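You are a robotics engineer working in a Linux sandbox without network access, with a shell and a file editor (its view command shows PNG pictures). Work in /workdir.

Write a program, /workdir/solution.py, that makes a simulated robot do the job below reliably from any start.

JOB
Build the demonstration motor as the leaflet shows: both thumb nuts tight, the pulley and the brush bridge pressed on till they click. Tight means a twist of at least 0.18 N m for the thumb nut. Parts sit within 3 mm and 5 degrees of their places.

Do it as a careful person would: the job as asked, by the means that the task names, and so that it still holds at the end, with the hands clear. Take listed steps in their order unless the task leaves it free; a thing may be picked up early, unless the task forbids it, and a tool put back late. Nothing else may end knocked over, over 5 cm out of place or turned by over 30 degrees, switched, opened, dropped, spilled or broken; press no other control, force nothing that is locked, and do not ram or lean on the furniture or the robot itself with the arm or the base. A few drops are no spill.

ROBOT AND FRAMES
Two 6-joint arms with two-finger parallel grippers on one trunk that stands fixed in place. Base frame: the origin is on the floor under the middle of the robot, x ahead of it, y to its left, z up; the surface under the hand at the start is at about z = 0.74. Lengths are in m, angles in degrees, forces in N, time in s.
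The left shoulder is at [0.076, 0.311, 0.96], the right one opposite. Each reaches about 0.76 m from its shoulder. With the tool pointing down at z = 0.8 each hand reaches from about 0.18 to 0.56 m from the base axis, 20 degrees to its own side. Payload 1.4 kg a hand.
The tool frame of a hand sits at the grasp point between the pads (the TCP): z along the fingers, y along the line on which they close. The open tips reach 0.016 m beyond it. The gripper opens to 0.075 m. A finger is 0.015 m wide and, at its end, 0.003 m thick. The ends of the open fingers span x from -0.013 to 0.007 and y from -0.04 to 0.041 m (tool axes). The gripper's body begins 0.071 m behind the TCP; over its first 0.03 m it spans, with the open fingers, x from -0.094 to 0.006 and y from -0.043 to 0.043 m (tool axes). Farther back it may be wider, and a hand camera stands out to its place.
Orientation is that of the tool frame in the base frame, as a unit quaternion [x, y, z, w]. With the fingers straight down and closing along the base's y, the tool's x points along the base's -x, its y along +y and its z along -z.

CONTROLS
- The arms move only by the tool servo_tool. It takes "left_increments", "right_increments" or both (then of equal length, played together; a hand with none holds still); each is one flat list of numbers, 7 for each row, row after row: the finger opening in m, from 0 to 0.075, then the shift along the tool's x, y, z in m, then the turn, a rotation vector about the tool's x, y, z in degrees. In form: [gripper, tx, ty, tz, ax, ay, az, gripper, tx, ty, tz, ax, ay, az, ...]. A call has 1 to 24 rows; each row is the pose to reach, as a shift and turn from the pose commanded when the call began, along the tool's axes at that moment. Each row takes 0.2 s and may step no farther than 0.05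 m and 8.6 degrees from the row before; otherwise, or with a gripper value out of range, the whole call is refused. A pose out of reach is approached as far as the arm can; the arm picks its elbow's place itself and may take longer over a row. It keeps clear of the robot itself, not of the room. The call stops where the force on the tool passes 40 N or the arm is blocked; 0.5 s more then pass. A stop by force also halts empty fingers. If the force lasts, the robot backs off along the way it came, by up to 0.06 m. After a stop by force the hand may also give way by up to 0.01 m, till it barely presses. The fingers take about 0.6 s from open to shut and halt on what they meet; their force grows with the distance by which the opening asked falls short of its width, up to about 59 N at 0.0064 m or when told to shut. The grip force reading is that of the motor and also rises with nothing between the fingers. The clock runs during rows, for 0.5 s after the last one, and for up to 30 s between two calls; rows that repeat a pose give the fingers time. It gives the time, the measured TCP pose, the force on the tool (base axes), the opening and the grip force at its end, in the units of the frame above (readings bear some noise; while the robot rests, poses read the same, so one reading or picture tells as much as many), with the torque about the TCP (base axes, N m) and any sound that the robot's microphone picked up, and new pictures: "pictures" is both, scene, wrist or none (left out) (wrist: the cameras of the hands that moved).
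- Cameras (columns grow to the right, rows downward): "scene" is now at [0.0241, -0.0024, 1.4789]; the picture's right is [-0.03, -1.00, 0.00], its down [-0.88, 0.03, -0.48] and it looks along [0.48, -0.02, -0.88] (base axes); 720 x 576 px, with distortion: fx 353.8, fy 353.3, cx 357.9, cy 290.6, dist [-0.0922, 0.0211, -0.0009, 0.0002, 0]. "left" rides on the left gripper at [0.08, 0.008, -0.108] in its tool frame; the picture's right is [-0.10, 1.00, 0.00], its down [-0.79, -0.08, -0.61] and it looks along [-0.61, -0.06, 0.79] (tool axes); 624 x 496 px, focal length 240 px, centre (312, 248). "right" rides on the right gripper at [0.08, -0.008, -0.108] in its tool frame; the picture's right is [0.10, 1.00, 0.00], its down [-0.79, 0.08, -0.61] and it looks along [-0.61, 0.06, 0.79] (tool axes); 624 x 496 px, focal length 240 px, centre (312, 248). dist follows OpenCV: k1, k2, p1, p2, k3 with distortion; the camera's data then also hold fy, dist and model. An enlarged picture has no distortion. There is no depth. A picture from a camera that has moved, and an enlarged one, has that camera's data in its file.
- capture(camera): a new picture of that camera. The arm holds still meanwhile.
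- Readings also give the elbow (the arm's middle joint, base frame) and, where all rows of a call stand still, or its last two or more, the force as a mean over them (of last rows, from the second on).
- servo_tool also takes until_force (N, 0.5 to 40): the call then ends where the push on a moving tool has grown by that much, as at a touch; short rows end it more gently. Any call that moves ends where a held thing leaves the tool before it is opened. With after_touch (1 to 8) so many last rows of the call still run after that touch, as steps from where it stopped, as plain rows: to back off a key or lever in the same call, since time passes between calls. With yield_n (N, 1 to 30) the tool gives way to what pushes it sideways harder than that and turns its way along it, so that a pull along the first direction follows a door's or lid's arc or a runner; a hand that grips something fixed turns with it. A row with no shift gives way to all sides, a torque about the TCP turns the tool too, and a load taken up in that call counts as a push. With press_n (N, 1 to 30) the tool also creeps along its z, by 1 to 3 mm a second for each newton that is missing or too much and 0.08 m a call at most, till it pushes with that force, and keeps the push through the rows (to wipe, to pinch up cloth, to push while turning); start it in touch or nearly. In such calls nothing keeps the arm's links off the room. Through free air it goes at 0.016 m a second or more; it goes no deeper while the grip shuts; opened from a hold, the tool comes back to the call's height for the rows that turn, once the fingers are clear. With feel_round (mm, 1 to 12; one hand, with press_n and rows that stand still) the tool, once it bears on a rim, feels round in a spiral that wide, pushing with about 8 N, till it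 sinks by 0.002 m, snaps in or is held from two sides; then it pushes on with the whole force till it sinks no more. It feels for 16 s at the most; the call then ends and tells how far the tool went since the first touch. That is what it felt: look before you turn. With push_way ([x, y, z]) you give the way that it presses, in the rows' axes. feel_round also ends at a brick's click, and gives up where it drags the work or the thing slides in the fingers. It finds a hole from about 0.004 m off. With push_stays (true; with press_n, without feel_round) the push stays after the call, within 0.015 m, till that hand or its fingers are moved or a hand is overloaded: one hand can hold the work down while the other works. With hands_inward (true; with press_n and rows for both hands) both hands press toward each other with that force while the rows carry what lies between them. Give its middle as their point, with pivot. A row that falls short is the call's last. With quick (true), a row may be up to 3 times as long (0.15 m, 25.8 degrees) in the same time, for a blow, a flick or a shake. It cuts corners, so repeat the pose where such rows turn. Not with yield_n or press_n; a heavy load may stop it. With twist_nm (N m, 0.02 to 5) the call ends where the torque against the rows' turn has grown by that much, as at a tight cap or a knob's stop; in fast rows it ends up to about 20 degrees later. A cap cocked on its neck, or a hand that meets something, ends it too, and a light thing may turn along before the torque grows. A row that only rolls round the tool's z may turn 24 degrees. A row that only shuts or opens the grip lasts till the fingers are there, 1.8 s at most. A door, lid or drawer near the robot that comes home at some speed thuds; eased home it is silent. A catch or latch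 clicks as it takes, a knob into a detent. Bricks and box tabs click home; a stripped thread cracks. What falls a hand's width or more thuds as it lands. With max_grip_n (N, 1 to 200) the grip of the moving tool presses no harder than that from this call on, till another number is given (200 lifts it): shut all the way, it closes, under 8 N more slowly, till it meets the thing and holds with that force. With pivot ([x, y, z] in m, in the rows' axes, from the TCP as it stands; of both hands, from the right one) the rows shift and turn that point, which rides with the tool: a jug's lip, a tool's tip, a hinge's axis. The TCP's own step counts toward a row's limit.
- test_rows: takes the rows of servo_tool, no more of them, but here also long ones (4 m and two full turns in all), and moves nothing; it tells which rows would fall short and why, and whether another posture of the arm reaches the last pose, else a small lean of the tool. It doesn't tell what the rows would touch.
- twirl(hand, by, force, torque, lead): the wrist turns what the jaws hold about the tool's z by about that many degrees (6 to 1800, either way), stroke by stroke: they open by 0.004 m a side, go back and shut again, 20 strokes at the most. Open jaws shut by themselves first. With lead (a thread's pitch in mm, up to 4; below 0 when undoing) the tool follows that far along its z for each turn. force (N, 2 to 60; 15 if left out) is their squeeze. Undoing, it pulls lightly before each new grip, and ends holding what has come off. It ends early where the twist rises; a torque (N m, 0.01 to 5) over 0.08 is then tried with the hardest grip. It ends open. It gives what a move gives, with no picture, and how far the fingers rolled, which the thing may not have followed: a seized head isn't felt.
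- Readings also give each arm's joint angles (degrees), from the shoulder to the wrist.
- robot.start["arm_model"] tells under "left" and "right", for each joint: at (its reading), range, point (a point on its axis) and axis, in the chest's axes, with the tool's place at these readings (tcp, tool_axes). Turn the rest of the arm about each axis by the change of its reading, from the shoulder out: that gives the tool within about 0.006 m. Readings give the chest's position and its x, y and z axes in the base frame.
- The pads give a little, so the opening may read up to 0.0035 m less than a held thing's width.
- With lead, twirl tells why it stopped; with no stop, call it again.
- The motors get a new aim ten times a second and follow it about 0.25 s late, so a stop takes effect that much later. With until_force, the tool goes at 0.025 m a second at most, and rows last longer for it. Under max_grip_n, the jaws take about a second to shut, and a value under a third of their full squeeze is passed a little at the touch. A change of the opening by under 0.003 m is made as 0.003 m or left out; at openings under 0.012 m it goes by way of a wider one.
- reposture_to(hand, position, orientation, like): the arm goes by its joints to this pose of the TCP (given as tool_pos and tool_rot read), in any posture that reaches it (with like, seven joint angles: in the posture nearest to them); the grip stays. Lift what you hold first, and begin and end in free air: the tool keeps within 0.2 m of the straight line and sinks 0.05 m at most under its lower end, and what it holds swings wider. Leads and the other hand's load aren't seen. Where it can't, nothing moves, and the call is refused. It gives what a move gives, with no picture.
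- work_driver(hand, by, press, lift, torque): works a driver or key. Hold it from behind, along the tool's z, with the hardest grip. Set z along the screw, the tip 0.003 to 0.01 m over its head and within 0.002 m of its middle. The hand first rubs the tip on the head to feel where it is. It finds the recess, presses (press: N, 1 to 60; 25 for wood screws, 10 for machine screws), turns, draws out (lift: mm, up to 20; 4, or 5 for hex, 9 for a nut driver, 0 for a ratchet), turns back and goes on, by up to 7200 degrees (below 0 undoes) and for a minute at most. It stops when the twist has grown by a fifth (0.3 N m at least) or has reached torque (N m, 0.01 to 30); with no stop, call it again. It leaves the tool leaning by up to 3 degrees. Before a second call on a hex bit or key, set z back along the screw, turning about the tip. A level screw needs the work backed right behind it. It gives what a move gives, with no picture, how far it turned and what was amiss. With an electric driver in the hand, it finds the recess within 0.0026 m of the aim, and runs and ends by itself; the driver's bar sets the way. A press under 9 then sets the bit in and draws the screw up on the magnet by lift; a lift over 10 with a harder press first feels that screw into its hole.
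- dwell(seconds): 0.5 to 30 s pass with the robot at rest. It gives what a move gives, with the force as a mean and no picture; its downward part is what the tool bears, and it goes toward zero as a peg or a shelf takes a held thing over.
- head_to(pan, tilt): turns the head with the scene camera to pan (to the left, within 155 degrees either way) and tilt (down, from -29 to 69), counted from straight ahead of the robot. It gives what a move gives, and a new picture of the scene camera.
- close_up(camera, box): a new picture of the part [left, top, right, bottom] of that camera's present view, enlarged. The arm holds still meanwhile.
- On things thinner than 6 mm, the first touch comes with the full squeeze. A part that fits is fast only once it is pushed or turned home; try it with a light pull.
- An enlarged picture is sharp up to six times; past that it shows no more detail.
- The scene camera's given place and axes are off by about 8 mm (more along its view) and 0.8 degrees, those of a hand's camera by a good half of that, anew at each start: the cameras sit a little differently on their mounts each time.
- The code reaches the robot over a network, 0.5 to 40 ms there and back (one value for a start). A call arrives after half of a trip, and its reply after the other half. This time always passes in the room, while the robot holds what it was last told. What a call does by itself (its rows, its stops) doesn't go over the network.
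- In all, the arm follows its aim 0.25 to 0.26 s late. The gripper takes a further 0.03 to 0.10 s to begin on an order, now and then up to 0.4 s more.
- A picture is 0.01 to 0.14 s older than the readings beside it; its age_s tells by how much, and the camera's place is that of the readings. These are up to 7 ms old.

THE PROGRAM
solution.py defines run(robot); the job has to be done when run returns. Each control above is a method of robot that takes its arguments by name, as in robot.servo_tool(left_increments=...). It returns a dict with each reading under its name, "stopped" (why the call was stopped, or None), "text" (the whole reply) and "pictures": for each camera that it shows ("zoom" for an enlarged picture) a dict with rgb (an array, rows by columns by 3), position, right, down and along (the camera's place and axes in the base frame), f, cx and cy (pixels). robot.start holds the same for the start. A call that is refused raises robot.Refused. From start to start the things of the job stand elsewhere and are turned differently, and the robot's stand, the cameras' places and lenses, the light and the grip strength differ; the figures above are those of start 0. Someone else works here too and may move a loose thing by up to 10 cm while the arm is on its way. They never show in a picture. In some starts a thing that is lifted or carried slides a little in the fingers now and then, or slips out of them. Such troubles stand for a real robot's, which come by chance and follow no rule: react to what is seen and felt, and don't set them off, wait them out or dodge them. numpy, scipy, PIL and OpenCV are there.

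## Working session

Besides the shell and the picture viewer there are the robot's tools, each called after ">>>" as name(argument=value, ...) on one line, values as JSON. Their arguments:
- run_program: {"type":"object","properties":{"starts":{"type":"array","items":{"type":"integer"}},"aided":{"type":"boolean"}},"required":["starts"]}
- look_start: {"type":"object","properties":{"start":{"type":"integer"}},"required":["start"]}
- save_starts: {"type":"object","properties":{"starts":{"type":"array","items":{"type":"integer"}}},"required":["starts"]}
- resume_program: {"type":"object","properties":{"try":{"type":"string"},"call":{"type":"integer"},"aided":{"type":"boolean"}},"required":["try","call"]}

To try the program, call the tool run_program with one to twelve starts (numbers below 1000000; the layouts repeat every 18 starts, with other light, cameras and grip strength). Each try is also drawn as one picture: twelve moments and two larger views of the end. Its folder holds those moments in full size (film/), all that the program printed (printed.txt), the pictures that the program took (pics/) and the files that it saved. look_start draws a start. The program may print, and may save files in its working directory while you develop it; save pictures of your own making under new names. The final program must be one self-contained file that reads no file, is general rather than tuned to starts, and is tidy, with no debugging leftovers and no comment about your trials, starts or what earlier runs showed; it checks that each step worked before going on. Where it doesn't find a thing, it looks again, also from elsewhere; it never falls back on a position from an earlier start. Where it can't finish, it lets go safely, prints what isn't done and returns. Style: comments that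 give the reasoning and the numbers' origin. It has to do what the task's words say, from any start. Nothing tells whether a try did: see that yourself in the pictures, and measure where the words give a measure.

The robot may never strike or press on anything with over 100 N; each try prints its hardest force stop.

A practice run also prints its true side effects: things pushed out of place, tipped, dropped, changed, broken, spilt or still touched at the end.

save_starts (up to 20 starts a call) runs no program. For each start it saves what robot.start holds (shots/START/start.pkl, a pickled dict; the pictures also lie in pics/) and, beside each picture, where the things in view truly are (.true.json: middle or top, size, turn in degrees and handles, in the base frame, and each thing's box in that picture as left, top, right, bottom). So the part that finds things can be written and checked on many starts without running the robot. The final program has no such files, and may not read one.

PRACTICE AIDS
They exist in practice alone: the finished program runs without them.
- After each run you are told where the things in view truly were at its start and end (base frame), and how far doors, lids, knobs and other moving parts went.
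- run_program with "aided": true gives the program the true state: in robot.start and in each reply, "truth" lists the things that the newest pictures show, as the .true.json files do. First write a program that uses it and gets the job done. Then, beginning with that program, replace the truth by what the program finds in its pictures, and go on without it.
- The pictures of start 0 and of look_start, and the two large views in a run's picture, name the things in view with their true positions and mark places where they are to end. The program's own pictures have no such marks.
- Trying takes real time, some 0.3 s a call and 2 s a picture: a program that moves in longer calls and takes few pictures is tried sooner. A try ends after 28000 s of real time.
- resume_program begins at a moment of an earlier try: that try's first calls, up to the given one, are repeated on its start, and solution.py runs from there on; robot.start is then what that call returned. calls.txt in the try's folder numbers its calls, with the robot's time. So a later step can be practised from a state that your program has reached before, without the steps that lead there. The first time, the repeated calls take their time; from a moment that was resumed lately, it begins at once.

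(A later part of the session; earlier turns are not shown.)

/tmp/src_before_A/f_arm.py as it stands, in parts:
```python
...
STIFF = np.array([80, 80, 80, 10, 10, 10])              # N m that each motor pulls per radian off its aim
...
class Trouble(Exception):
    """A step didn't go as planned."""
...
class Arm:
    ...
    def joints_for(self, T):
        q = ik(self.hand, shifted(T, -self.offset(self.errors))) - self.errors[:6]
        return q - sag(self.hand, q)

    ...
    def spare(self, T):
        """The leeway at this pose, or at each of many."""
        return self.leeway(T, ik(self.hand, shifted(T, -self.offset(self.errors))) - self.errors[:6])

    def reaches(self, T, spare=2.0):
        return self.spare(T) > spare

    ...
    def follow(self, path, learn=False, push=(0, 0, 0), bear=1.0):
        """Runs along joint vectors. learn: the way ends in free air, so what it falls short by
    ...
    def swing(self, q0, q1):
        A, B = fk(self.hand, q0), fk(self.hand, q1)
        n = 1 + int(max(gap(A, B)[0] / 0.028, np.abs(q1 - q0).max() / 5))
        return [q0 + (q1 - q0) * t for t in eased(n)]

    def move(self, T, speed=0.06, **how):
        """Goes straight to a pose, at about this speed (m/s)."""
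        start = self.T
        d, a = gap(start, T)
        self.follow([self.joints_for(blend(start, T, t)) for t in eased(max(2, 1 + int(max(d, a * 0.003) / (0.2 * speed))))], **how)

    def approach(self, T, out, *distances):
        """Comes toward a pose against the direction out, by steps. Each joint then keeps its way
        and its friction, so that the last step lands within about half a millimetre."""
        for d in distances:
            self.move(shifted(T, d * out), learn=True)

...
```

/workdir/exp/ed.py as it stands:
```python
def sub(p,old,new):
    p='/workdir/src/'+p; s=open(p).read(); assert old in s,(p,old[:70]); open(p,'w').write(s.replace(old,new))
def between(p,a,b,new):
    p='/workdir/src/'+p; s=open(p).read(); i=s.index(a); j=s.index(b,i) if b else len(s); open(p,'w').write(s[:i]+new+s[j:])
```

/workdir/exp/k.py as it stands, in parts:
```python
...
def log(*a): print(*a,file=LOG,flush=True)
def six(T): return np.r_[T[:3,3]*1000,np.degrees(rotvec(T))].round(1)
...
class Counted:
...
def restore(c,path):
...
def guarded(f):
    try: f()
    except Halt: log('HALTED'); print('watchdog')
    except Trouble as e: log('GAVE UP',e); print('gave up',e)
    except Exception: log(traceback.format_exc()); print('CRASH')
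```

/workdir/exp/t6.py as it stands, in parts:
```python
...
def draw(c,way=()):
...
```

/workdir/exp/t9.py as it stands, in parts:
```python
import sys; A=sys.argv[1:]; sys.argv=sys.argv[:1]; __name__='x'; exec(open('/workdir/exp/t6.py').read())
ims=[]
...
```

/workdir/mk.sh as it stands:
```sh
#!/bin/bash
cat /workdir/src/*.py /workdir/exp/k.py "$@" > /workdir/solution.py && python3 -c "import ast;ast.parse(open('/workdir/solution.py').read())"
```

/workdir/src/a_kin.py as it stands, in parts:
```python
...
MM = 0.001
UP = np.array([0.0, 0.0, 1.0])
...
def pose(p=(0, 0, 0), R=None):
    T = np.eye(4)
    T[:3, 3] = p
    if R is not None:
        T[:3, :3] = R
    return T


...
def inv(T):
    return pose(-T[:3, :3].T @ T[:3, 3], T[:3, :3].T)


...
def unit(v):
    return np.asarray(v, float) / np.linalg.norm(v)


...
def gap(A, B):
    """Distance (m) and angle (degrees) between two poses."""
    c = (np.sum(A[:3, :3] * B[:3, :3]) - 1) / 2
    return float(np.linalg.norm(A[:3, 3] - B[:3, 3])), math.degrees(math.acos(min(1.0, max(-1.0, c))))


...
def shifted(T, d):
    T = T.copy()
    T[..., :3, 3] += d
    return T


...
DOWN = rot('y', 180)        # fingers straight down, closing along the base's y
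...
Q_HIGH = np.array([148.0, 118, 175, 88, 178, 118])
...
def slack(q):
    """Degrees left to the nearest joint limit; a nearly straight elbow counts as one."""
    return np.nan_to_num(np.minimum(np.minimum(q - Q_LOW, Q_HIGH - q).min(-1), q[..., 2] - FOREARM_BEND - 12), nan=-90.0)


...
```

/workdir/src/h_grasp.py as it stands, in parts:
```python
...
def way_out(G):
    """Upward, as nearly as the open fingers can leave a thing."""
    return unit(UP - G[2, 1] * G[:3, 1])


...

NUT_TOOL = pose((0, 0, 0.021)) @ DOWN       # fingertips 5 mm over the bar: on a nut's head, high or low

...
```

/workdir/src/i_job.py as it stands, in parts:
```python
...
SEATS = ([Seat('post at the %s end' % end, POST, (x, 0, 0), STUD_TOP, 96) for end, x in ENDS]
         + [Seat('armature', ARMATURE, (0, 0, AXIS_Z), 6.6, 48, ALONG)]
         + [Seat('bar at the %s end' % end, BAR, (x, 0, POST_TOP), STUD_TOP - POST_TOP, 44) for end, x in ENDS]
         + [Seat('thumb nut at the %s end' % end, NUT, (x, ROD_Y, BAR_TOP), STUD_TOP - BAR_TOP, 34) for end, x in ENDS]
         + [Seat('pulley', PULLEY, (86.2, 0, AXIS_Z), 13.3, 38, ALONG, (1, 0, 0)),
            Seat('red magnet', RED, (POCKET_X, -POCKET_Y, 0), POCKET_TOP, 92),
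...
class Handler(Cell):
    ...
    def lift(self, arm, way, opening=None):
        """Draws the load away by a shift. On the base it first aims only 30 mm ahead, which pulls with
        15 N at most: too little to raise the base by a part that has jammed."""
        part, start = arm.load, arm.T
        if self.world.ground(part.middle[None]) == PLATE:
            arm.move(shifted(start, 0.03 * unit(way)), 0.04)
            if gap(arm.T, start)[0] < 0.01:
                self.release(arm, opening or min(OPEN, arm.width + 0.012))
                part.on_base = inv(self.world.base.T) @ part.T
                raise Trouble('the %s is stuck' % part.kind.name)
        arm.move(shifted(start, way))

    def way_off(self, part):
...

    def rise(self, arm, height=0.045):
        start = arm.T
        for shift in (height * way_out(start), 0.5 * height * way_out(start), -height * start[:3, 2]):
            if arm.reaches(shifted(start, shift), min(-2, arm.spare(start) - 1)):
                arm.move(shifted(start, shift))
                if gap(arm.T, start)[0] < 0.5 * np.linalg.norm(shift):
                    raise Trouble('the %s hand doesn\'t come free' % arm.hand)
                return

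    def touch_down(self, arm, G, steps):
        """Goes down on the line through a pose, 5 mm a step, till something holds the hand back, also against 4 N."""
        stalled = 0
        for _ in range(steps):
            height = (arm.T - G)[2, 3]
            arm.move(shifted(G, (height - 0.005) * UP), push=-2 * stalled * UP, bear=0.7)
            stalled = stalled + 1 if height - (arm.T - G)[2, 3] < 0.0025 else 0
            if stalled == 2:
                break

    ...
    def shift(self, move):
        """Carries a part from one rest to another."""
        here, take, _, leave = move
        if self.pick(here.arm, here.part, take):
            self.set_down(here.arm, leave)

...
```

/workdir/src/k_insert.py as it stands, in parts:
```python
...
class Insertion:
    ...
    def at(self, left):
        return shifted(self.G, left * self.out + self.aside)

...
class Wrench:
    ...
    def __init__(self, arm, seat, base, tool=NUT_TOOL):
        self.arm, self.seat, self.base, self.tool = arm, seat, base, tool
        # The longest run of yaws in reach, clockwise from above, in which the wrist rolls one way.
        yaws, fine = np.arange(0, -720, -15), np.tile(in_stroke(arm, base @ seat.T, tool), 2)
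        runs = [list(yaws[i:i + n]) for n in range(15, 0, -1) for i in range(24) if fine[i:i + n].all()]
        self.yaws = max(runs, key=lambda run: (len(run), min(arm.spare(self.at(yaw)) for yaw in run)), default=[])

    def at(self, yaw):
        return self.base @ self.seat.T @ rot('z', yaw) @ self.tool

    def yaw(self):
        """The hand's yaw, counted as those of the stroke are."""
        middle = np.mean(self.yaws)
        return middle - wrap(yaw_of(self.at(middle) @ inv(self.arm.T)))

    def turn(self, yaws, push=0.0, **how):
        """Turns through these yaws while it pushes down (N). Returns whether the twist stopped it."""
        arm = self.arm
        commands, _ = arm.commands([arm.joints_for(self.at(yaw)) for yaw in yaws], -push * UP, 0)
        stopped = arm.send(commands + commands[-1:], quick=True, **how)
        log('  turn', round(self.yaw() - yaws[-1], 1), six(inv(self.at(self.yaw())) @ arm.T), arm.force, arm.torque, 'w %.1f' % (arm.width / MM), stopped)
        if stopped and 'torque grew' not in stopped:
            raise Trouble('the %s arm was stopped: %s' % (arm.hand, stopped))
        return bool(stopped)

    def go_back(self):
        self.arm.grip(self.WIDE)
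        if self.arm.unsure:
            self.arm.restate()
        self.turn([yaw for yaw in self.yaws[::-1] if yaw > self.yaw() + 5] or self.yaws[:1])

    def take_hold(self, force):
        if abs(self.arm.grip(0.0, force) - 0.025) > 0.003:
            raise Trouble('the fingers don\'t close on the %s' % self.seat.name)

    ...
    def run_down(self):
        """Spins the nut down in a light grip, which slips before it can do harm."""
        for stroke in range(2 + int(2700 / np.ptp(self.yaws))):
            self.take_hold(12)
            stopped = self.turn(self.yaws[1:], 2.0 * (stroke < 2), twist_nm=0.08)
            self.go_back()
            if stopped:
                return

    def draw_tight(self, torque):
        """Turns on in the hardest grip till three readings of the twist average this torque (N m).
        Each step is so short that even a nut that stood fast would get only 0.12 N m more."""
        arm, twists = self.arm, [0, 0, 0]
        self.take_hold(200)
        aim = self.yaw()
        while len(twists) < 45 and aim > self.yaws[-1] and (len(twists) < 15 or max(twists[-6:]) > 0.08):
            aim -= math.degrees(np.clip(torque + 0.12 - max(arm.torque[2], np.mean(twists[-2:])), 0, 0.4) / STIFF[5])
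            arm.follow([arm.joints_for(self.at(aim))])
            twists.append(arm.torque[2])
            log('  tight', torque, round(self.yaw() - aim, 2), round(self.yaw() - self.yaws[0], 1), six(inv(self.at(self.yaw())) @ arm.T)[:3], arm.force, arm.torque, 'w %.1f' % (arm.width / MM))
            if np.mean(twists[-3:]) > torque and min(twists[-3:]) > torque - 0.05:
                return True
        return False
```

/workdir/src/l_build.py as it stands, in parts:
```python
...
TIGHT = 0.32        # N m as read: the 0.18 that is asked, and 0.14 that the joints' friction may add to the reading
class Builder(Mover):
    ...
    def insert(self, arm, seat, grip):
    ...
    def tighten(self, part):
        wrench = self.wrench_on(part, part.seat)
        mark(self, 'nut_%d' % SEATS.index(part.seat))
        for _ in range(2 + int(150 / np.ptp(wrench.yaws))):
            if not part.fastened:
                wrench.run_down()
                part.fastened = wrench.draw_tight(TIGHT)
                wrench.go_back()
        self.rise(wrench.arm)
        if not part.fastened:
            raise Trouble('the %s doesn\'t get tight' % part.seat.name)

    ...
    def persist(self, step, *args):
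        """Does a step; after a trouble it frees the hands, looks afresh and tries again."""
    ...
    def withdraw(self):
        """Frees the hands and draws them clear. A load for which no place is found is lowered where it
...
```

```bash
cd /workdir; cat > /tmp/tz.py <<'E'
import re,sys,glob
for f in sorted(glob.glob('runs/0[23]*_start*/log.txt')):
    if f<'runs/026': continue
    out=''
    for l in open(f):
        if 'CHECKPOINT nut' in l: out+='\n    '
        m=re.match(r'\s+turn (\S+) \[(.*?)\] \[(.*?)\] \[(.*?)\] w (\S+) (.*)',l)
        if m and float(m[5])<30: out+=' %.1f%s'%(float(m[2].split()[2]),'' if m[6]=='None' else '*%d'%float(m[1]))
        if 'on stud' in l: out+=' |'
    print(f[5:-8],out)
E
python3 /tmp/tz.py; grep -n "def make_hand" -A26 src/c_parts.py; grep -n "^NUT\b\|^BAR\b\|def make_nut\|def make_bar\|STUD_TOP\|ROD" src/c_parts.py
```

```text
026_start30  | 1.0
     0.9 -4.3 -3.7 -3.5 -0.5 0.8 -3.1 -4.3 -3.3 -3.4 -3.3 -4.1 -3.6 3.2 -0.9 -2.4 -2.9 -0.7 -3.5 -0.7 -3.1 -3.4 -3.3*8 | 0.2
     2.2 2.5 1.4 2.5 1.6 2.1 1.7 1.6 2.0 2.2*5
026_start31 
026_start32  | -0.5
     1.4 0.5 -0.4 -0.2 -0.1 -0.0 0.2 0.1 -0.0 0.4*127 | 0.4
     1.5 2.6 2.4 1.8 1.5 2.4 1.6 2.1 2.0 3.1*136
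026_start33  | 0.0
     1.8 -0.0 -0.4 -0.5 0.2 -0.7 -0.3 -0.1 -0.9 -0.1*110 | 0.7
     4.2 3.7 2.6 3.2 3.7 3.5 2.8 3.2 2.7 3.2 3.0 3.1 2.9 3.0 2.8 3.6 2.9 2.7 3.5 3.4 2.6*60
026_start34  | 1.1
     3.6 1.4 1.1 1.3 0.9 1.5 0.8 1.5 1.2 1.4*92 | -0.4
     -0.7 3.6 2.2 2.0 2.5 1.4 2.7 1.9 1.8 2.3*74
026_start35 
026_start36  | -0.1
     1.6 0.8 -0.0 0.6 -0.2 0.1 0.5 -0.2 -0.2 0.3*124 | 0.4
     3.0 2.9 3.0 3.0 3.0 3.3 2.9 2.7 2.5 2.8*117
026_start37  | 0.0
     3.5 4.1 1.4 2.8 2.6 3.5 3.1 3.3 2.7 2.2 1.9*168 | 0.1
     5.3*9 1.6 3.2 2.1 1.9 1.9 2.7 2.0 2.4 1.9*79
026_start38  | 0.0
     2.9 2.3 1.5 1.5 1.8 1.9 1.5 1.9 1.7 1.9*117 | 0.7
     3.8 3.8 2.7 3.6 3.6 3.7 3.3 3.4 4.4*66 4.4 3.3*196
026_start39  | 0.0
     0.2 2.4 1.8 1.8 2.4 2.3 2.3 1.9 2.3 1.9*126
026_start40  | 0.3
     0.1 2.6 3.4*16 3.1 3.3 2.7 2.9 3.0 2.3 3.8*152 | 0.1
     1.3 0.8 0.0 -0.3 -0.8 -0.3 0.4 0.1 0.4 0.7*124
026_start43  | -0.3
     2.1*146
027_start40 
028_start43 
     2.9 2.2 1.6 0.4 -0.0 0.1 1.9 1.0 0.4 0.8*99
029_start43  1.4 1.4 1.5 | -0.2
030_start41  | -0.7
     1.0 0.5 0.2 0.1 -0.5 -0.6 0.2 -0.2 -0.6 0.4*140 | -0.4
     1.0 4.5 3.1 3.6 3.5 3.2 3.6 3.1 3.3 4.0*113
030_start42  | -0.6
     2.2 0.9 -0.1 0.1 -0.1 0.4 0.0 -0.5 0.1 -0.7*105 | 0.8
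     1.4 2.1 1.8 2.1 1.3 1.3 2.3 1.1 1.3 1.3*60
030_start44  | 0.1
     2.7 3.9 3.5 2.9 2.7 3.3 2.7 2.5 3.2 2.6*134 | -0.1
     1.8 2.1 1.0 0.5 1.1 0.3 0.8 1.7 0.8 0.4*109
030_start45  | 0.7
     3.4 0.2 -0.7 0.2 -0.3 0.4 -0.6 0.1 -0.3 0.1*126 | 0.7
     1.9 2.5 1.6 2.1 2.3 2.3 2.2 1.2 2.3 1.9*118
030_start47  | 0.2
     2.3 0.6 0.4 0.2 0.6 0.3 0.5 -0.3 -0.1 0.1*110 | 0.2
     2.6 3.4 1.8 2.7 2.4 1.9 2.0 2.0 2.2 1.9*124
030_start49  | 0.8
     4.4*75 4.2 3.6 3.3 3.3 3.5 3.0 3.1 2.0 4.2*62 | 0.2
     2.7 3.4 2.8 3.3*11 3.4 3.4 2.7 2.7 2.6 3.7*157
030_start50  | -0.6
     0.7 0.3 -0.4 0.5 0.2 0.5 -0.8 0.4 -0.3 -0.6*131 | -0.3
     0.6 3.5 2.4 2.8 3.0*22 3.8*19
     2.5 3.0*110 3.2*197
030_start51  | 0.6
     2.2 -0.4 0.2 0.2 -0.3 0.2 -0.4 -0.2 0.4 0.7*94 | 0.4
     3.2 3.1 1.2 2.4 2.1 3.1 2.5 2.0 1.8 2.6*98
030_start53  | -0.3
     0.5 0.4 0.5 0.5 1.0 0.8 0.8 0.7 1.0 1.6*81 | 1.3
     2.3 1.0 0.4 0.6 1.2 0.6 0.2 0.7 1.1 0.6*70
030_start57  | 0.0
     -0.1 2.4*17 2.2 2.5*10
     1.5 1.3 1.2 1.3 2.5 1.1*154 | 1.2
     0.7 2.7 2.8 2.2 1.7 3.1 3.4 1.5 2.1 1.9*135
030_start58  | 1.2
     3.4*104 3.4 3.4*66
     1.5 3.0 2.5 3.4*27 3.5*107
     3.2 3.7*11 2.7*185 | 0.1
     2.2 0.3 -0.9 -0.8 -1.2 0.0 -0.2 -1.0 -1.4 -0.2*114
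030_start61  | 0.1
     3.3*58 3.4*79
     2.6 3.2*66 3.6*199
     2.2
     3.6*79 3.6*71
     2.1 3.5*64 3.0 3.5*5 | 1.2
     2.5 2.4 1.9 1.4 1.8 1.6 1.3 1.4 1.5 1.2*109
117:def make_hand(half, camera=True):
118-    """The hand in the tool's frame, each finger half (mm) from the middle: they are thin plates
119-    with a straight edge on the camera's side and a slanting one on the other."""
120-    s = Shape(1.5)
121-    cuts = [(16, -4.9, 0, 2.7), (-10.7, -25.4, 0, 7.6), (-45, -60, 4.6, 20.8)]    # z, back x, inner y, outer y
122-    for side in (-1, 1):
123-        rims = [np.array([(7, half + y0, z), (7, half + y1, z), (x, half + y1, z), (x, half + y0, z)]) * (1, side, 1)
124-                for z, x, y0, y1 in cuts]
125-        for A, B in zip(rims, rims[1:]):
126-            s.solid(np.vstack([A, B]))
127-            faces = [unit(np.cross(A[(i + 1) % 4] - A[i], B[i] - A[i])) for i in range(4)]
128-            faces = [n * np.sign(n @ (a - A.mean(0))) for n, a in zip(faces, A)]
129-            for i in range(4):
130-                s.edge(A[i], B[i], faces[i], faces[i - 1], sharp=False)
131-                if A is rims[0]:
132-                    s.edge(A[i], A[(i + 1) % 4], faces[i], (0, 0, 1), sharp=False, step=1)
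133-        s.solid([(x, side * (half + y), z) for z, back, out in ((-45, -60, 21), (-56, -90, 29), (-68, -90, 29))
134-                 for x in (8, back) for y in (0, out)])
135-    s.block(-94, 9, -45, 45, -84, -58)
136-    s.block(-76, -12, -32, 32, -160, -84)
137-    if camera:
138-        s.solid([(x, y, z) for y in (-30, 30) for x, z in ((-12, -100), (64, -118), (98, -91), (114, -112), (80, -145), (-12, -145))])
139-    return s.done()
140-
141-
142-class Kind:
143-    """A kind of thing. paint tells its colour from the tones (see tones). round: it may stand
8:POST_X, ROD_Y, ROD_TOP, STUD_TOP = 70, 16, 64, 73
19:        for y, top in ((-ROD_Y, ROD_TOP), (ROD_Y, STUD_TOP)):
43:        s.ring(3.5, POST_TOP, 1, (0, k * ROD_Y))
44:        s.ring(3.5, 0, -1, (0, k * ROD_Y))
52:def make_bar():
55:    for y in (-ROD_Y, ROD_Y):
67:def make_nut():
162:BAR = Kind('bar', make_bar(), lambda r, b, v: (abs(r + 0.02) < 0.06) & (abs(b - 0.07) < 0.05) & (v > -0.6) | (v > 0.3) & (b > -0.1),
164:NUT = Kind('nut', make_nut(), lambda r, b, v: (b < -0.55) & (r < 0.4) | (v > 0.3) & (b < -0.15), round=True)
```

```bash
cd /workdir; sed -n 1,116p src/c_parts.py; sed -n 142,185p src/c_parts.py
```

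```text
# ---------------------------------------------------------------- the kit and the hand
# All sizes in mm, measured by fitting these shapes to enlarged pictures. The base's frame lies
# on its plate: x toward the pulley's end, y toward the blue pocket and the threaded studs.

TABLE, BOARD, PLATE = 0.74, 0.746, 0.758        # heights of the three surfaces (m)
POST_X, ROD_Y, ROD_TOP, STUD_TOP = 70, 16, 64, 73
PIN_X, PIN_Y, PIN_TOP = -41, 19, 13.5
POCKET_X, POCKET_Y, POCKET_TOP = 12, 36, 12.2
POST_TOP, AXIS_Z = 53.6, 50                     # a post's height, and the shaft's in its slot


def make_base():
    s = Shape(3)
    s.box(-125, 125, -65, 65, -14.7, 0, bevel=1.5, step=6)
    s.block(-120, 120, -60, 60, -18, -14)
    for x in (-POST_X, POST_X):
        for y, top in ((-ROD_Y, ROD_TOP), (ROD_Y, STUD_TOP)):
            s.cylinder(2.9, 3, top - 1.5, (x, y), ends=())
            s.ring(1.75, top, 1, (x, y))
    for y in (-PIN_Y, PIN_Y):
        s.cylinder(1.9, 1, PIN_TOP - 2, (PIN_X, y), ends=())
    for y in (-POCKET_Y, POCKET_Y):
        x0, x1, y0, y1 = POCKET_X - 29.4, POCKET_X + 29.4, y - 14.4, y + 14.4
        s.prism([(x0, y0), (x1, y0), (x1, y1), (x0, y1)], 0, POCKET_TOP)
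        s.prism([(x0 + 3.8, y0 + 3.8), (x0 + 3.8, y1 - 3.8), (x1 - 3.8, y1 - 3.8), (x1 - 3.8, y0 + 3.8)], 0, 8, ends=(0,))
        for wall in ((x0, x1, y0, y0 + 3.8), (x0, x1, y1 - 3.8, y1), (x0, x0 + 3.8, y0, y1), (x1 - 3.8, x1, y0, y1)):
            s.block(*wall, 0, POCKET_TOP - 0.8)
    for x in (-108, -90):                       # the two terminals
        s.cylinder(6.1, 0, 4, (x, -48), n=12)
        s.cylinder(4.5, 4, 12.2, (x, -48), n=12, ends=(1,))
    return s.done()


def make_post():
    s = Shape(2)
    half = [(26, 0), (26, POST_TOP), (5.6, POST_TOP), (3.35, 51.4), (3.35, 47)]
    s.prism(half + [(-y, z) for y, z in half[::-1]], -8.9, 8.9, axis=0)
    s.block(-9, 9, -26, 26, 0, 47)
    for k in (-1, 1):
        s.solid([(x, k * y, z) for x in (-9, 9) for y, z in half[:4] + [(3.35, 0)]])
        s.ring(3.5, POST_TOP, 1, (0, k * ROD_Y))
        s.ring(3.5, 0, -1, (0, k * ROD_Y))
        s.edge((-9, k * 8.2, POST_TOP), (9, k * 8.2, POST_TOP), UP, UP)         # where the brass ends
        for x in (-1, 1):
            s.edge((8.9 * x, k * 8.2, 47), (8.9 * x, k * 8.2, POST_TOP), (x, 0, 0), (x, 0, 0))
            s.edge((8.9 * x, k * 8.2, 47), (8.9 * x, k * 3.35, 47), (x, 0, 0), (x, 0, 0))
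    return s.done()


def make_bar():
    s = Shape(2)
    s.box(-9, 9, -26, 26, 0, 12, bevel=0.5)
    for y in (-ROD_Y, ROD_Y):
        s.ring(3.5, 12, 1, (0, y))
        s.ring(3.5, 0, -1, (0, y))
    return s.done()


def make_magnet():
    s = Shape(2.5)
    s.box(-25, 25, -10, 10, 0, 70, bevel=1.0)
    return s.done()


def make_nut():
    s = Shape(2)
    s.cylinder(13, 3.8, 15, n=12)
    s.cylinder(8, 0, 3.8, ends=(0,))
    s.ring(3.25, 15, 1)
    s.ring(3.25, 0, -1)
    return s.done()


def make_pulley():
    s = Shape(2)
    s.cylinder(17, 0, 5, n=32)
    s.cylinder(13.3, 5, 10, ends=())
    s.cylinder(17, 10, 15, n=32)
    s.ring(4, 15, 1, step=1)
    s.ring(4, 0, -1, step=1)
    return s.done()


def make_armature():
    """Along z, from the commutator's end to the pulley's; 0 is midway between the spacers."""
    s = Shape(2)
    for r, lo, hi, ends in ((2.95, -85, -60.8, (0,)), (5.95, -60.8, -52.6, (0,)), (7, -52.6, -30.5, (0, 1)),
                            (2.95, -30.5, -22, ()), (5.95, 46, 60.8, (1,)), (2.95, 60.8, 81.2, ()),
                            (4.95, 81.2, 86.2, (0, 1)), (2.95, 86.2, 99.2, (1,))):
        s.cylinder(r, lo, hi, ends=ends)
    s.cylinder(22.2, -13.3, 37.5, n=36)
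    s.solid([(*p, z) for z, r in ((-22, 10), (-17, 19), (41, 19), (46, 10)) for p in circle(r, 10)])
    return s.done()


def make_cradle():
    """The two wooden rests, in the frame of an armature that lies with its x down."""
    s = Shape(6)
    for z in (-70, 70):
        s.box(-3, 30, -20, 20, z - 7, z + 7)
    return s.done()


def make_bridge():
    s = Shape(2.5)
    s.box(-8, 8, -26, 26, 66.5, 80, bevel=1.2, sharp=False)     # so well rounded that only its outline shows
    for k in (-1, 1):
        s.box(-8, 8, *sorted((k * 12, k * 26)), 0, 68, bevel=0.3, ends=(0,))
        s.block(-4, 4, k * 7, k * 12, 45, 56)       # the brushes
        s.ring(2.4, 0, -1, (0, k * PIN_Y))
    return s.done()


@functools.lru_cache(maxsize=None)
class Kind:
    """A kind of thing. paint tells its colour from the tones (see tones). round: it may stand
    turned any way about its z. flips: it looks the same upside down. tilts: the angles between
    its z and the vertical at which it may be found."""

    def __init__(self, name, shape, paint, round=False, flips=False, tilts=None):
        self.name, self.shape, self.paint, self.round, self.flips = name, shape, paint, round, flips
        self.low, self.high = shape.low, shape.high
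        self.middle, self.size = (self.low + self.high) / 2, self.high - self.low
        self.radius = np.linalg.norm(shape.corners - self.middle, axis=1).max()
        ups = [(math.sin(t) * math.cos(a), math.sin(t) * math.sin(a), math.cos(t))
               for t in np.radians(tilts or range(0, 91 if flips else 181, 15))
               for a in ([0] if round else np.linspace(-np.pi / 2, np.pi / 2, 1 + 2 * int(6 * math.sin(t) + 0.5)))]
        self.attitudes = np.array([rot('z', yaw)[:3, :3] @ level(up) for up in ups
                                   for yaw in range(0, 1 if round and abs(up[2]) > 0.999 else 360, 4 if tilts else 10)])


# The colour limits lie between the clusters that the kit's paints form in the tones.
BASE = Kind('base', make_base(), lambda r, b, v: (abs(r) < 0.12) & (abs(b) < 0.12) & (v > -0.5), tilts=(0,))
POST = Kind('post', make_post(), lambda r, b, v: (v < -0.8) & (r < 0.15) & (abs(b) < 0.3))
BAR = Kind('bar', make_bar(), lambda r, b, v: (abs(r + 0.02) < 0.06) & (abs(b - 0.07) < 0.05) & (v > -0.6) | (v > 0.3) & (b > -0.1),
           flips=True)
NUT = Kind('nut', make_nut(), lambda r, b, v: (b < -0.55) & (r < 0.4) | (v > 0.3) & (b < -0.15), round=True)
PULLEY = Kind('pulley', make_pulley(), lambda r, b, v: (b < -0.8) & (abs(r - 0.22) < 0.15) & (v > -0.5), round=True, flips=True)
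ARMATURE = Kind('armature', make_armature(), lambda r, b, v: (r > 0.3) & (b < -0.5) & (r > -0.42 * b) | (v < -0.6) & (b < 0.15) & (r > -0.1),
                round=True, tilts=(80, 90, 100))
RED = Kind('red magnet', make_magnet(), lambda r, b, v: (r > 0.65) & (b > -0.3), flips=True)
BLUE = Kind('blue magnet', make_magnet(), lambda r, b, v: (r < -0.28) & (b > 0.4), flips=True)
BRIDGE = Kind('bridge', make_bridge(), lambda r, b, v: (abs(r - 0.47) < 0.14) & (abs(b + 0.33) < 0.15) & (v < -0.3))
CRADLE = make_cradle()
for kind, mass in ((POST, 0.06), (BAR, 0.025), (NUT, 0.03), (PULLEY, 0.03), (ARMATURE, 0.36), (RED, 0.2), (BLUE, 0.2), (BRIDGE, 0.05)):
    kind.mass = mass


def is_table(r, b, v):
    return (abs(r + 0.2) < 0.07) & (abs(b - 0.21) < 0.07) & (v > -0.9)


def is_green_board(r, b, v):
    return (abs(r + 0.37) < 0.07) & (abs(b + 0.13) < 0.07) & (v > -0.9)


def is_cream_board(r, b, v):
    return (abs(r - 0.01) < 0.06) & (abs(b + 0.04) < 0.06) & (v > -0.6)
```

```bash
cd /workdir; cat > /tmp/e1.py <<'E'
import sys; sys.path.insert(0,'/workdir/exp')
from ed import *
sub('h_grasp.py',"NUT_TOOL = pose((0, 0, 0.021)) @ DOWN       # fingertips 5 mm over the bar: on a nut's head, high or low",
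 "NUT_TOOL = pose((0, 0, 0.023)) @ DOWN       # fingertips 7 mm over the bar: clear of it, and on a nut's head, high or low")
sub('k_insert.py',"""        self.arm, self.seat, self.base, self.tool = arm, seat, base, tool
""","""        self.arm, self.seat, self.base, self.tool = arm, seat, base, tool
        self.lead = 0.0                                 # how much higher (m) it must aim: the hand may sag by 4 mm
""")
sub('k_insert.py',"""    def yaw(self):
""","""    def joints(self, yaw):
        return self.arm.joints_for(shifted(self.at(yaw), self.lead * UP))

    def yaw(self):
""")
sub('k_insert.py',"[arm.joints_for(self.at(yaw)) for yaw in yaws]","[self.joints(yaw) for yaw in yaws]")
sub('k_insert.py',"""            raise Trouble('the %s arm was stopped: %s' % (arm.hand, stopped))
        return bool(stopped)
""","""            raise Trouble('the %s arm was stopped: %s' % (arm.hand, stopped))
        if arm.opening == self.WIDE:
            self.lead = np.clip(self.lead + 0.7 * (self.at(0) - arm.T)[2, 3], -0.006, 0.006)
        return bool(stopped)
""")
sub('k_insert.py',"2.0 * (stroke < 2)","1.0 * (stroke < 2)")
between('k_insert.py',"    def draw_tight(self, torque):",None,'''    def draw_tight(self, torque):
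        """Turns on in the hardest grip till three readings of the twist average this torque (N m).
        Each step is so short that even a nut that stood fast would get only 0.12 N m more.
        Returns over how many degrees the twist rose, or None if it didn't get so far."""
        arm, twists, began = self.arm, [0, 0, 0], None
        self.take_hold(200)
        aim = self.yaw()
        while len(twists) < 45 and aim > self.yaws[-1] and (len(twists) < 15 or max(twists[-6:]) > 0.08):
            aim -= math.degrees(np.clip(torque + 0.12 - max(arm.torque[2], np.mean(twists[-2:])), 0, 0.4) / STIFF[5])
            arm.follow([self.joints(aim)])
            twists.append(arm.torque[2])
            log('  tight', torque, round(self.yaw() - aim, 2), round(self.yaw() - self.yaws[0], 1), six(inv(self.at(self.yaw())) @ arm.T)[:3], arm.force, arm.torque, 'w %.1f' % (arm.width / MM))
            if began is None and twists[-1] > 0.12:
                began = self.yaw()
            if np.mean(twists[-3:]) > torque and min(twists[-3:]) > torque - 0.05:
                return began - self.yaw()
        return None

    def tighten(self, torque):
        """Returns whether the nut got tight. Down on its bar, its twist rises over 13 degrees or more.
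        A more sudden stop may be a fingertip against the bar: it must come again with the hand higher."""
        gradual = 10
        for _ in range(4 + int(150 / np.ptp(self.yaws))):
            self.run_down()
            rise = self.draw_tight(torque)
            tight = rise is not None and rise > gradual
            if rise is not None and not tight:
                log('SUDDEN', rise)
                self.tool, gradual = pose(0.002 * UP) @ self.tool, -np.inf
            self.go_back()
            if tight:
                return True
        return False
''')
between('l_build.py',"        for _ in range(2 + int(150 / np.ptp(wrench.yaws))):","        self.rise(wrench.arm)","""        part.fastened = wrench.tighten(TIGHT)
""")
sub('f_arm.py',"""    def approach(self, T, out, *distances):""",'''    def draw(self, shift, speed=0.06):
        """Goes upward by a shift. At full stretch no straight way leads up, so there the shoulder
        raises the hand as far, on an arc of about half a metre."""
        goal = shifted(self.T, shift)
        if self.reaches(goal, min(-2, self.spare(self.T) - 1)):
            self.move(goal, speed)
        else:
            a = math.degrees(np.linalg.norm(shift) / 0.5)
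            self.follow(self.swing(self.q, self.q + (0, -a, 0, np.clip(Q_HIGH[3] - 1 - self.q[3], 0, a), 0, 0)))

    def approach(self, T, out, *distances):''')
sub('i_job.py',"arm.move(shifted(start, 0.03 * unit(way)), 0.04)","arm.draw(0.03 * unit(way), 0.04)")
sub('i_job.py',"""        arm.move(shifted(start, way))
""","""        arm.draw(way - (arm.T - start)[:3, 3])
""")
between('i_job.py',"    def rise(self, arm, height=0.045):","    def touch_down",'''    def rise(self, arm, height=0.045):
        start = arm.T
        ways = (height * way_out(start), 0.5 * height * way_out(start), -height * start[:3, 2])
        way = next((way for way in ways if arm.reaches(shifted(start, way), min(-2, arm.spare(start) - 1))), ways[0])
        arm.draw(way)
        if gap(arm.T, start)[0] < 0.4 * np.linalg.norm(way):
            raise Trouble('the %s hand doesn\\'t come free' % arm.hand)

''')
E
python3 /tmp/e1.py; cat exp/ed.py; grep -n "def tighten" -A10 src/l_build.py; grep -n "CHECKPOINT" runs/030_start50/log.txt runs/030_start61/log.txt | grep "nut\| 6 \|t[0-9]"; cat exp/t6.py | head -30
```

```text
def sub(p,old,new):
    p='/workdir/src/'+p; s=open(p).read(); assert old in s,(p,old[:70]); open(p,'w').write(s.replace(old,new))
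def between(p,a,b,new):
    p='/workdir/src/'+p; s=open(p).read(); i=s.index(a); j=s.index(b,i) if b else len(s); open(p,'w').write(s[:i]+new+s[j:])
168:    def tighten(self, part):
169-        wrench = self.wrench_on(part, part.seat)
170-        mark(self, 'nut_%d' % SEATS.index(part.seat))
171-        part.fastened = wrench.tighten(TIGHT)
172-        self.rise(wrench.arm)
173-        if not part.fastened:
174-            raise Trouble('the %s doesn\'t get tight' % part.seat.name)
175-
176-    def unscrew(self, part, seat):
177-        """Takes a nut that has jammed on its stud off again, to start it anew. Returns the arm that holds it."""
178-        wrench = self.wrench_on(part, seat)
runs/030_start50/log.txt:9:CHECKPOINT cal call 57 sim 77 wall 117 cpu 13
runs/030_start50/log.txt:21:CHECKPOINT base call 79 sim 111 wall 169 cpu 20
runs/030_start50/log.txt:49:CHECKPOINT 0 call 124 sim 163 wall 260 cpu 21
runs/030_start50/log.txt:92:CHECKPOINT 1 call 232 sim 309 wall 488 cpu 25
runs/030_start50/log.txt:114:CHECKPOINT 2 call 276 sim 362 wall 559 cpu 26
runs/030_start50/log.txt:140:CHECKPOINT 3 call 320 sim 417 wall 656 cpu 28
runs/030_start50/log.txt:159:CHECKPOINT 4 call 356 sim 460 wall 741 cpu 30
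runs/030_start50/log.txt:175:CHECKPOINT nut_5 call 395 sim 511 wall 819 cpu 34
runs/030_start50/log.txt:221:CHECKPOINT 5 call 462 sim 652 wall 1103 cpu 35
runs/030_start50/log.txt:239:CHECKPOINT nut_6 call 499 sim 700 wall 1204 cpu 36
runs/030_start50/log.txt:284:CHECKPOINT t563 call 563 sim 810 wall 1516 cpu 38
runs/030_start50/log.txt:287:CHECKPOINT nut_6 call 570 sim 820 wall 1528 cpu 38
runs/030_start50/log.txt:329:CHECKPOINT 6 call 620 sim 880 wall 1705 cpu 38
runs/030_start50/log.txt:413:CHECKPOINT press_pulley call 880 sim 1155 wall 2269 cpu 45
runs/030_start50/log.txt:426:CHECKPOINT 7 call 895 sim 1170 wall 2318 cpu 45
runs/030_start50/log.txt:450:CHECKPOINT 8 call 943 sim 1224 wall 2432 cpu 47
runs/030_start50/log.txt:502:CHECKPOINT 9 call 1056 sim 1359 wall 2672 cpu 50
runs/030_start50/log.txt:531:CHECKPOINT press_bridge call 1136 sim 1453 wall 2809 cpu 53
runs/030_start50/log.txt:542:CHECKPOINT 10 call 1149 sim 1466 wall 2843 cpu 53
runs/030_start50/log.txt:545:CHECKPOINT 8 call 1151 sim 1466 wall 2845 cpu 53
runs/030_start50/log.txt:548:CHECKPOINT 9 call 1153 sim 1466 wall 2846 cpu 53
runs/030_start61/log.txt:9:CHECKPOINT cal call 60 sim 83 wall 123 cpu 14
runs/030_start61/log.txt:20:CHECKPOINT base call 81 sim 116 wall 168 cpu 20
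runs/030_start61/log.txt:49:CHECKPOINT 0 call 126 sim 167 wall 259 cpu 21
runs/030_start61/log.txt:79:CHECKPOINT 1 call 172 sim 223 wall 355 cpu 23
runs/030_start61/log.txt:95:CHECKPOINT 2 call 208 sim 268 wall 416 cpu 24
runs/030_start61/log.txt:113:CHECKPOINT 3 call 244 sim 308 wall 477 cpu 25
runs/030_start61/log.txt:138:CHECKPOINT 4 call 301 sim 377 wall 575 cpu 28
runs/030_start61/log.txt:156:CHECKPOINT nut_5 call 341 sim 437 wall 665 cpu 30
runs/030_start61/log.txt:193:CHECKPOINT t389 call 389 sim 497 wall 823 cpu 31
runs/030_start61/log.txt:196:CHECKPOINT nut_5 call 396 sim 507 wall 832 cpu 32
runs/030_start61/log.txt:236:CHECKPOINT t448 call 448 sim 574 wall 981 cpu 33
runs/030_start61/log.txt:239:CHECKPOINT nut_5 call 455 sim 584 wall 993 cpu 34
runs/030_start61/log.txt:244:CHECKPOINT t468 call 468 sim 607 wall 1046 cpu 34
runs/030_start61/log.txt:247:CHECKPOINT nut_5 call 476 sim 618 wall 1063 cpu 35
runs/030_start61/log.txt:284:CHECKPOINT t524 call 524 sim 677 wall 1253 cpu 36
runs/030_start61/log.txt:287:CHECKPOINT nut_5 call 531 sim 687 wall 1270 cpu 36
runs/030_start61/log.txt:337:CHECKPOINT 5 call 591 sim 772 wall 1549 cpu 37
runs/030_start61/log.txt:354:CHECKPOINT nut_6 call 631 sim 831 wall 1647 cpu 39
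runs/030_start61/log.txt:408:CHECKPOINT 6 call 706 sim 979 wall 1975 cpu 40
runs/030_start61/log.txt:432:CHECKPOINT press_pulley call 768 sim 1049 wall 2116 cpu 44
runs/030_start61/log.txt:448:CHECKPOINT 7 call 798 sim 1091 wall 2197 cpu 44
runs/030_start61/log.txt:490:CHECKPOINT 8 call 906 sim 1227 wall 2402 cpu 47
runs/030_start61/log.txt:507:CHECKPOINT 9 call 943 sim 1271 wall 2468 cpu 49
runs/030_start61/log.txt:531:CHECKPOINT press_bridge call 1019 sim 1373 wall 2617 cpu 52
runs/030_start61/log.txt:541:CHECKPOINT 10 call 1031 sim 1384 wall 2643 cpu 52
runs/030_start61/log.txt:544:CHECKPOINT 8 call 1033 sim 1384 wall 2645 cpu 52
runs/030_start61/log.txt:547:CHECKPOINT 9 call 1035 sim 1384 wall 2647 cpu 52
import os,sys; os.chdir('/tmp'); exec(open('/workdir/solution.py').read())
def log(*a): print(*a)
class Fake: Refused=Exception; start=pickle.load(open('/workdir/shots/0/start.pkl','rb'))
def draw(c,way=()):
    im=np.full((420,700,3),255,np.uint8); w=c.world
    def px(P): return np.c_[350-P[:,1]*500,430-P[:,0]*500].astype(np.int32)
    def hull(b,col,t=1): cv2.polylines(im,[cv2.convexHull(px(apply(b[1],b[0].corners)))],True,col,t)
    g=np.array([(x,y,0) for x in np.arange(0,.85,.01) for y in np.arange(-.7,.7,.01)])
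    for u in px(g[w.on_table(g)]): cv2.circle(im,tuple(int(v) for v in u),1,(200,200,200))
    for b in w.boards: hull(b,(0,150,0))
    for b in w.bodies(): hull(b,(0,0,0))
    for B in way: hull((BASE.shape,B),(0,0,255))
    for k in (-1,1): cv2.circle(im,tuple(int(v) for v in px(np.array([[.06,.3*k,0]]))[0]),int(.467*500),(255,0,0))
    return im
if __name__=='__main__':
  for f in sys.argv[1:]:
    c=Builder(Fake); restore(c,'/workdir/runs/'+f); t=time.time(); way,bl=c.base_goal()
    cv2.imwrite('/tmp/lay_%s.png'%f.split('/')[0],draw(c,way[-1:]))
```

```bash
cd /workdir; cat > /tmp/e2.py <<'E'
import sys; sys.path.insert(0,'/workdir/exp')
from ed import *
sub('f_arm.py',"        if self.reaches(goal, min(-2, self.spare(self.T) - 1)):\n            self.move(goal, speed)","        if slack(self.joints_for(goal)) > min(-3, slack(self.q) - 1):\n            self.move(goal, speed)")
E
python3 /tmp/e2.py
cat > exp/r45.py <<'E'
def run(robot):
    c=Builder(Counted(robot)); restore(c,'/workdir/runs/030_start45/cp_8.pkl')
    def go():
        for seat in SEATS[9:]:
            c.shunned=[]; c.persist(c.fit_part,seat); log('STEP DONE',seat.name)
        c.withdraw()
    guarded(go)
E
./mk.sh exp/r45.py
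```

```text
(no output)
```

>>> resume_program(try="030_start45", call=598)

```text
start 45: the program ran to its end; ended at 1102 s after 188 calls; force stops 0; side effects: none; picture: runs/031_start45/film.png
truly, at the start (base frame, m): motor base middle [0.425, -0.047, 0.785], turned -79.0 degrees; bearing post middle [0.376, 0.334, 0.773], turned 82.0 degrees; bearing bar middle [0.44, 0.154, 0.752], turned -80.0 degrees; bearing post middle [0.509, 0.15, 0.773], turned -171.0 degrees; bearing bar middle [0.548, 0.324, 0.752], turned 143.0 degrees; armature middle [0.351, -0.332, 0.776], turned -4.0 degrees; red magnet middle [0.3, -0.249, 0.781], turned -111.0 degrees; blue magnet middle [0.527, -0.437, 0.781], turned -43.0 degrees; thumb nut middle [0.438, 0.339, 0.753], turned -77.0 degrees; thumb nut middle [0.486, 0.31, 0.753], turned -73.0 degrees; pulley middle [0.459, -0.403, 0.753], turned 27.0 degrees; brush bridge middle [0.439, -0.266, 0.754], turned 167.0 degrees; bearing board middle [0.43, 0.245, 0.743], turned -90.0 degrees; armature board middle [0.421, -0.337, 0.759], turned -94.0 degrees; motor leaflet middle [0.687, -0.028, 0.873], turned -92.0 degrees
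truly, at the end (base frame, m): motor base middle [0.292, 0.0, 0.785], turned -89.0 degrees; bearing post middle [0.291, 0.07, 0.785], turned -89.0 degrees; bearing bar middle [0.291, 0.07, 0.818], turned -89.0 degrees; bearing post middle [0.294, -0.07, 0.785], turned 91.0 degrees; bearing bar middle [0.294, -0.07, 0.818], turned 91.0 degrees; armature middle [0.292, -0.007, 0.808], turned 2.0 degrees; red magnet middle [0.256, -0.013, 0.793], turned -89.0 degrees; blue magnet middle [0.328, -0.012, 0.793], turned -89.0 degrees; thumb nut middle [0.309, -0.07, 0.831], turned 8.0 degrees; thumb nut middle [0.307, 0.07, 0.831], turned 33.0 degrees; pulley middle [0.294, -0.093, 0.808], turned -179.0 degrees; brush bridge middle [0.291, 0.041, 0.798], turned -89.0 degrees; armature board middle [0.421, -0.337, 0.759], turned -94.0 degrees; bearing board middle [0.43, 0.245, 0.743], turned -90.0 degrees
```

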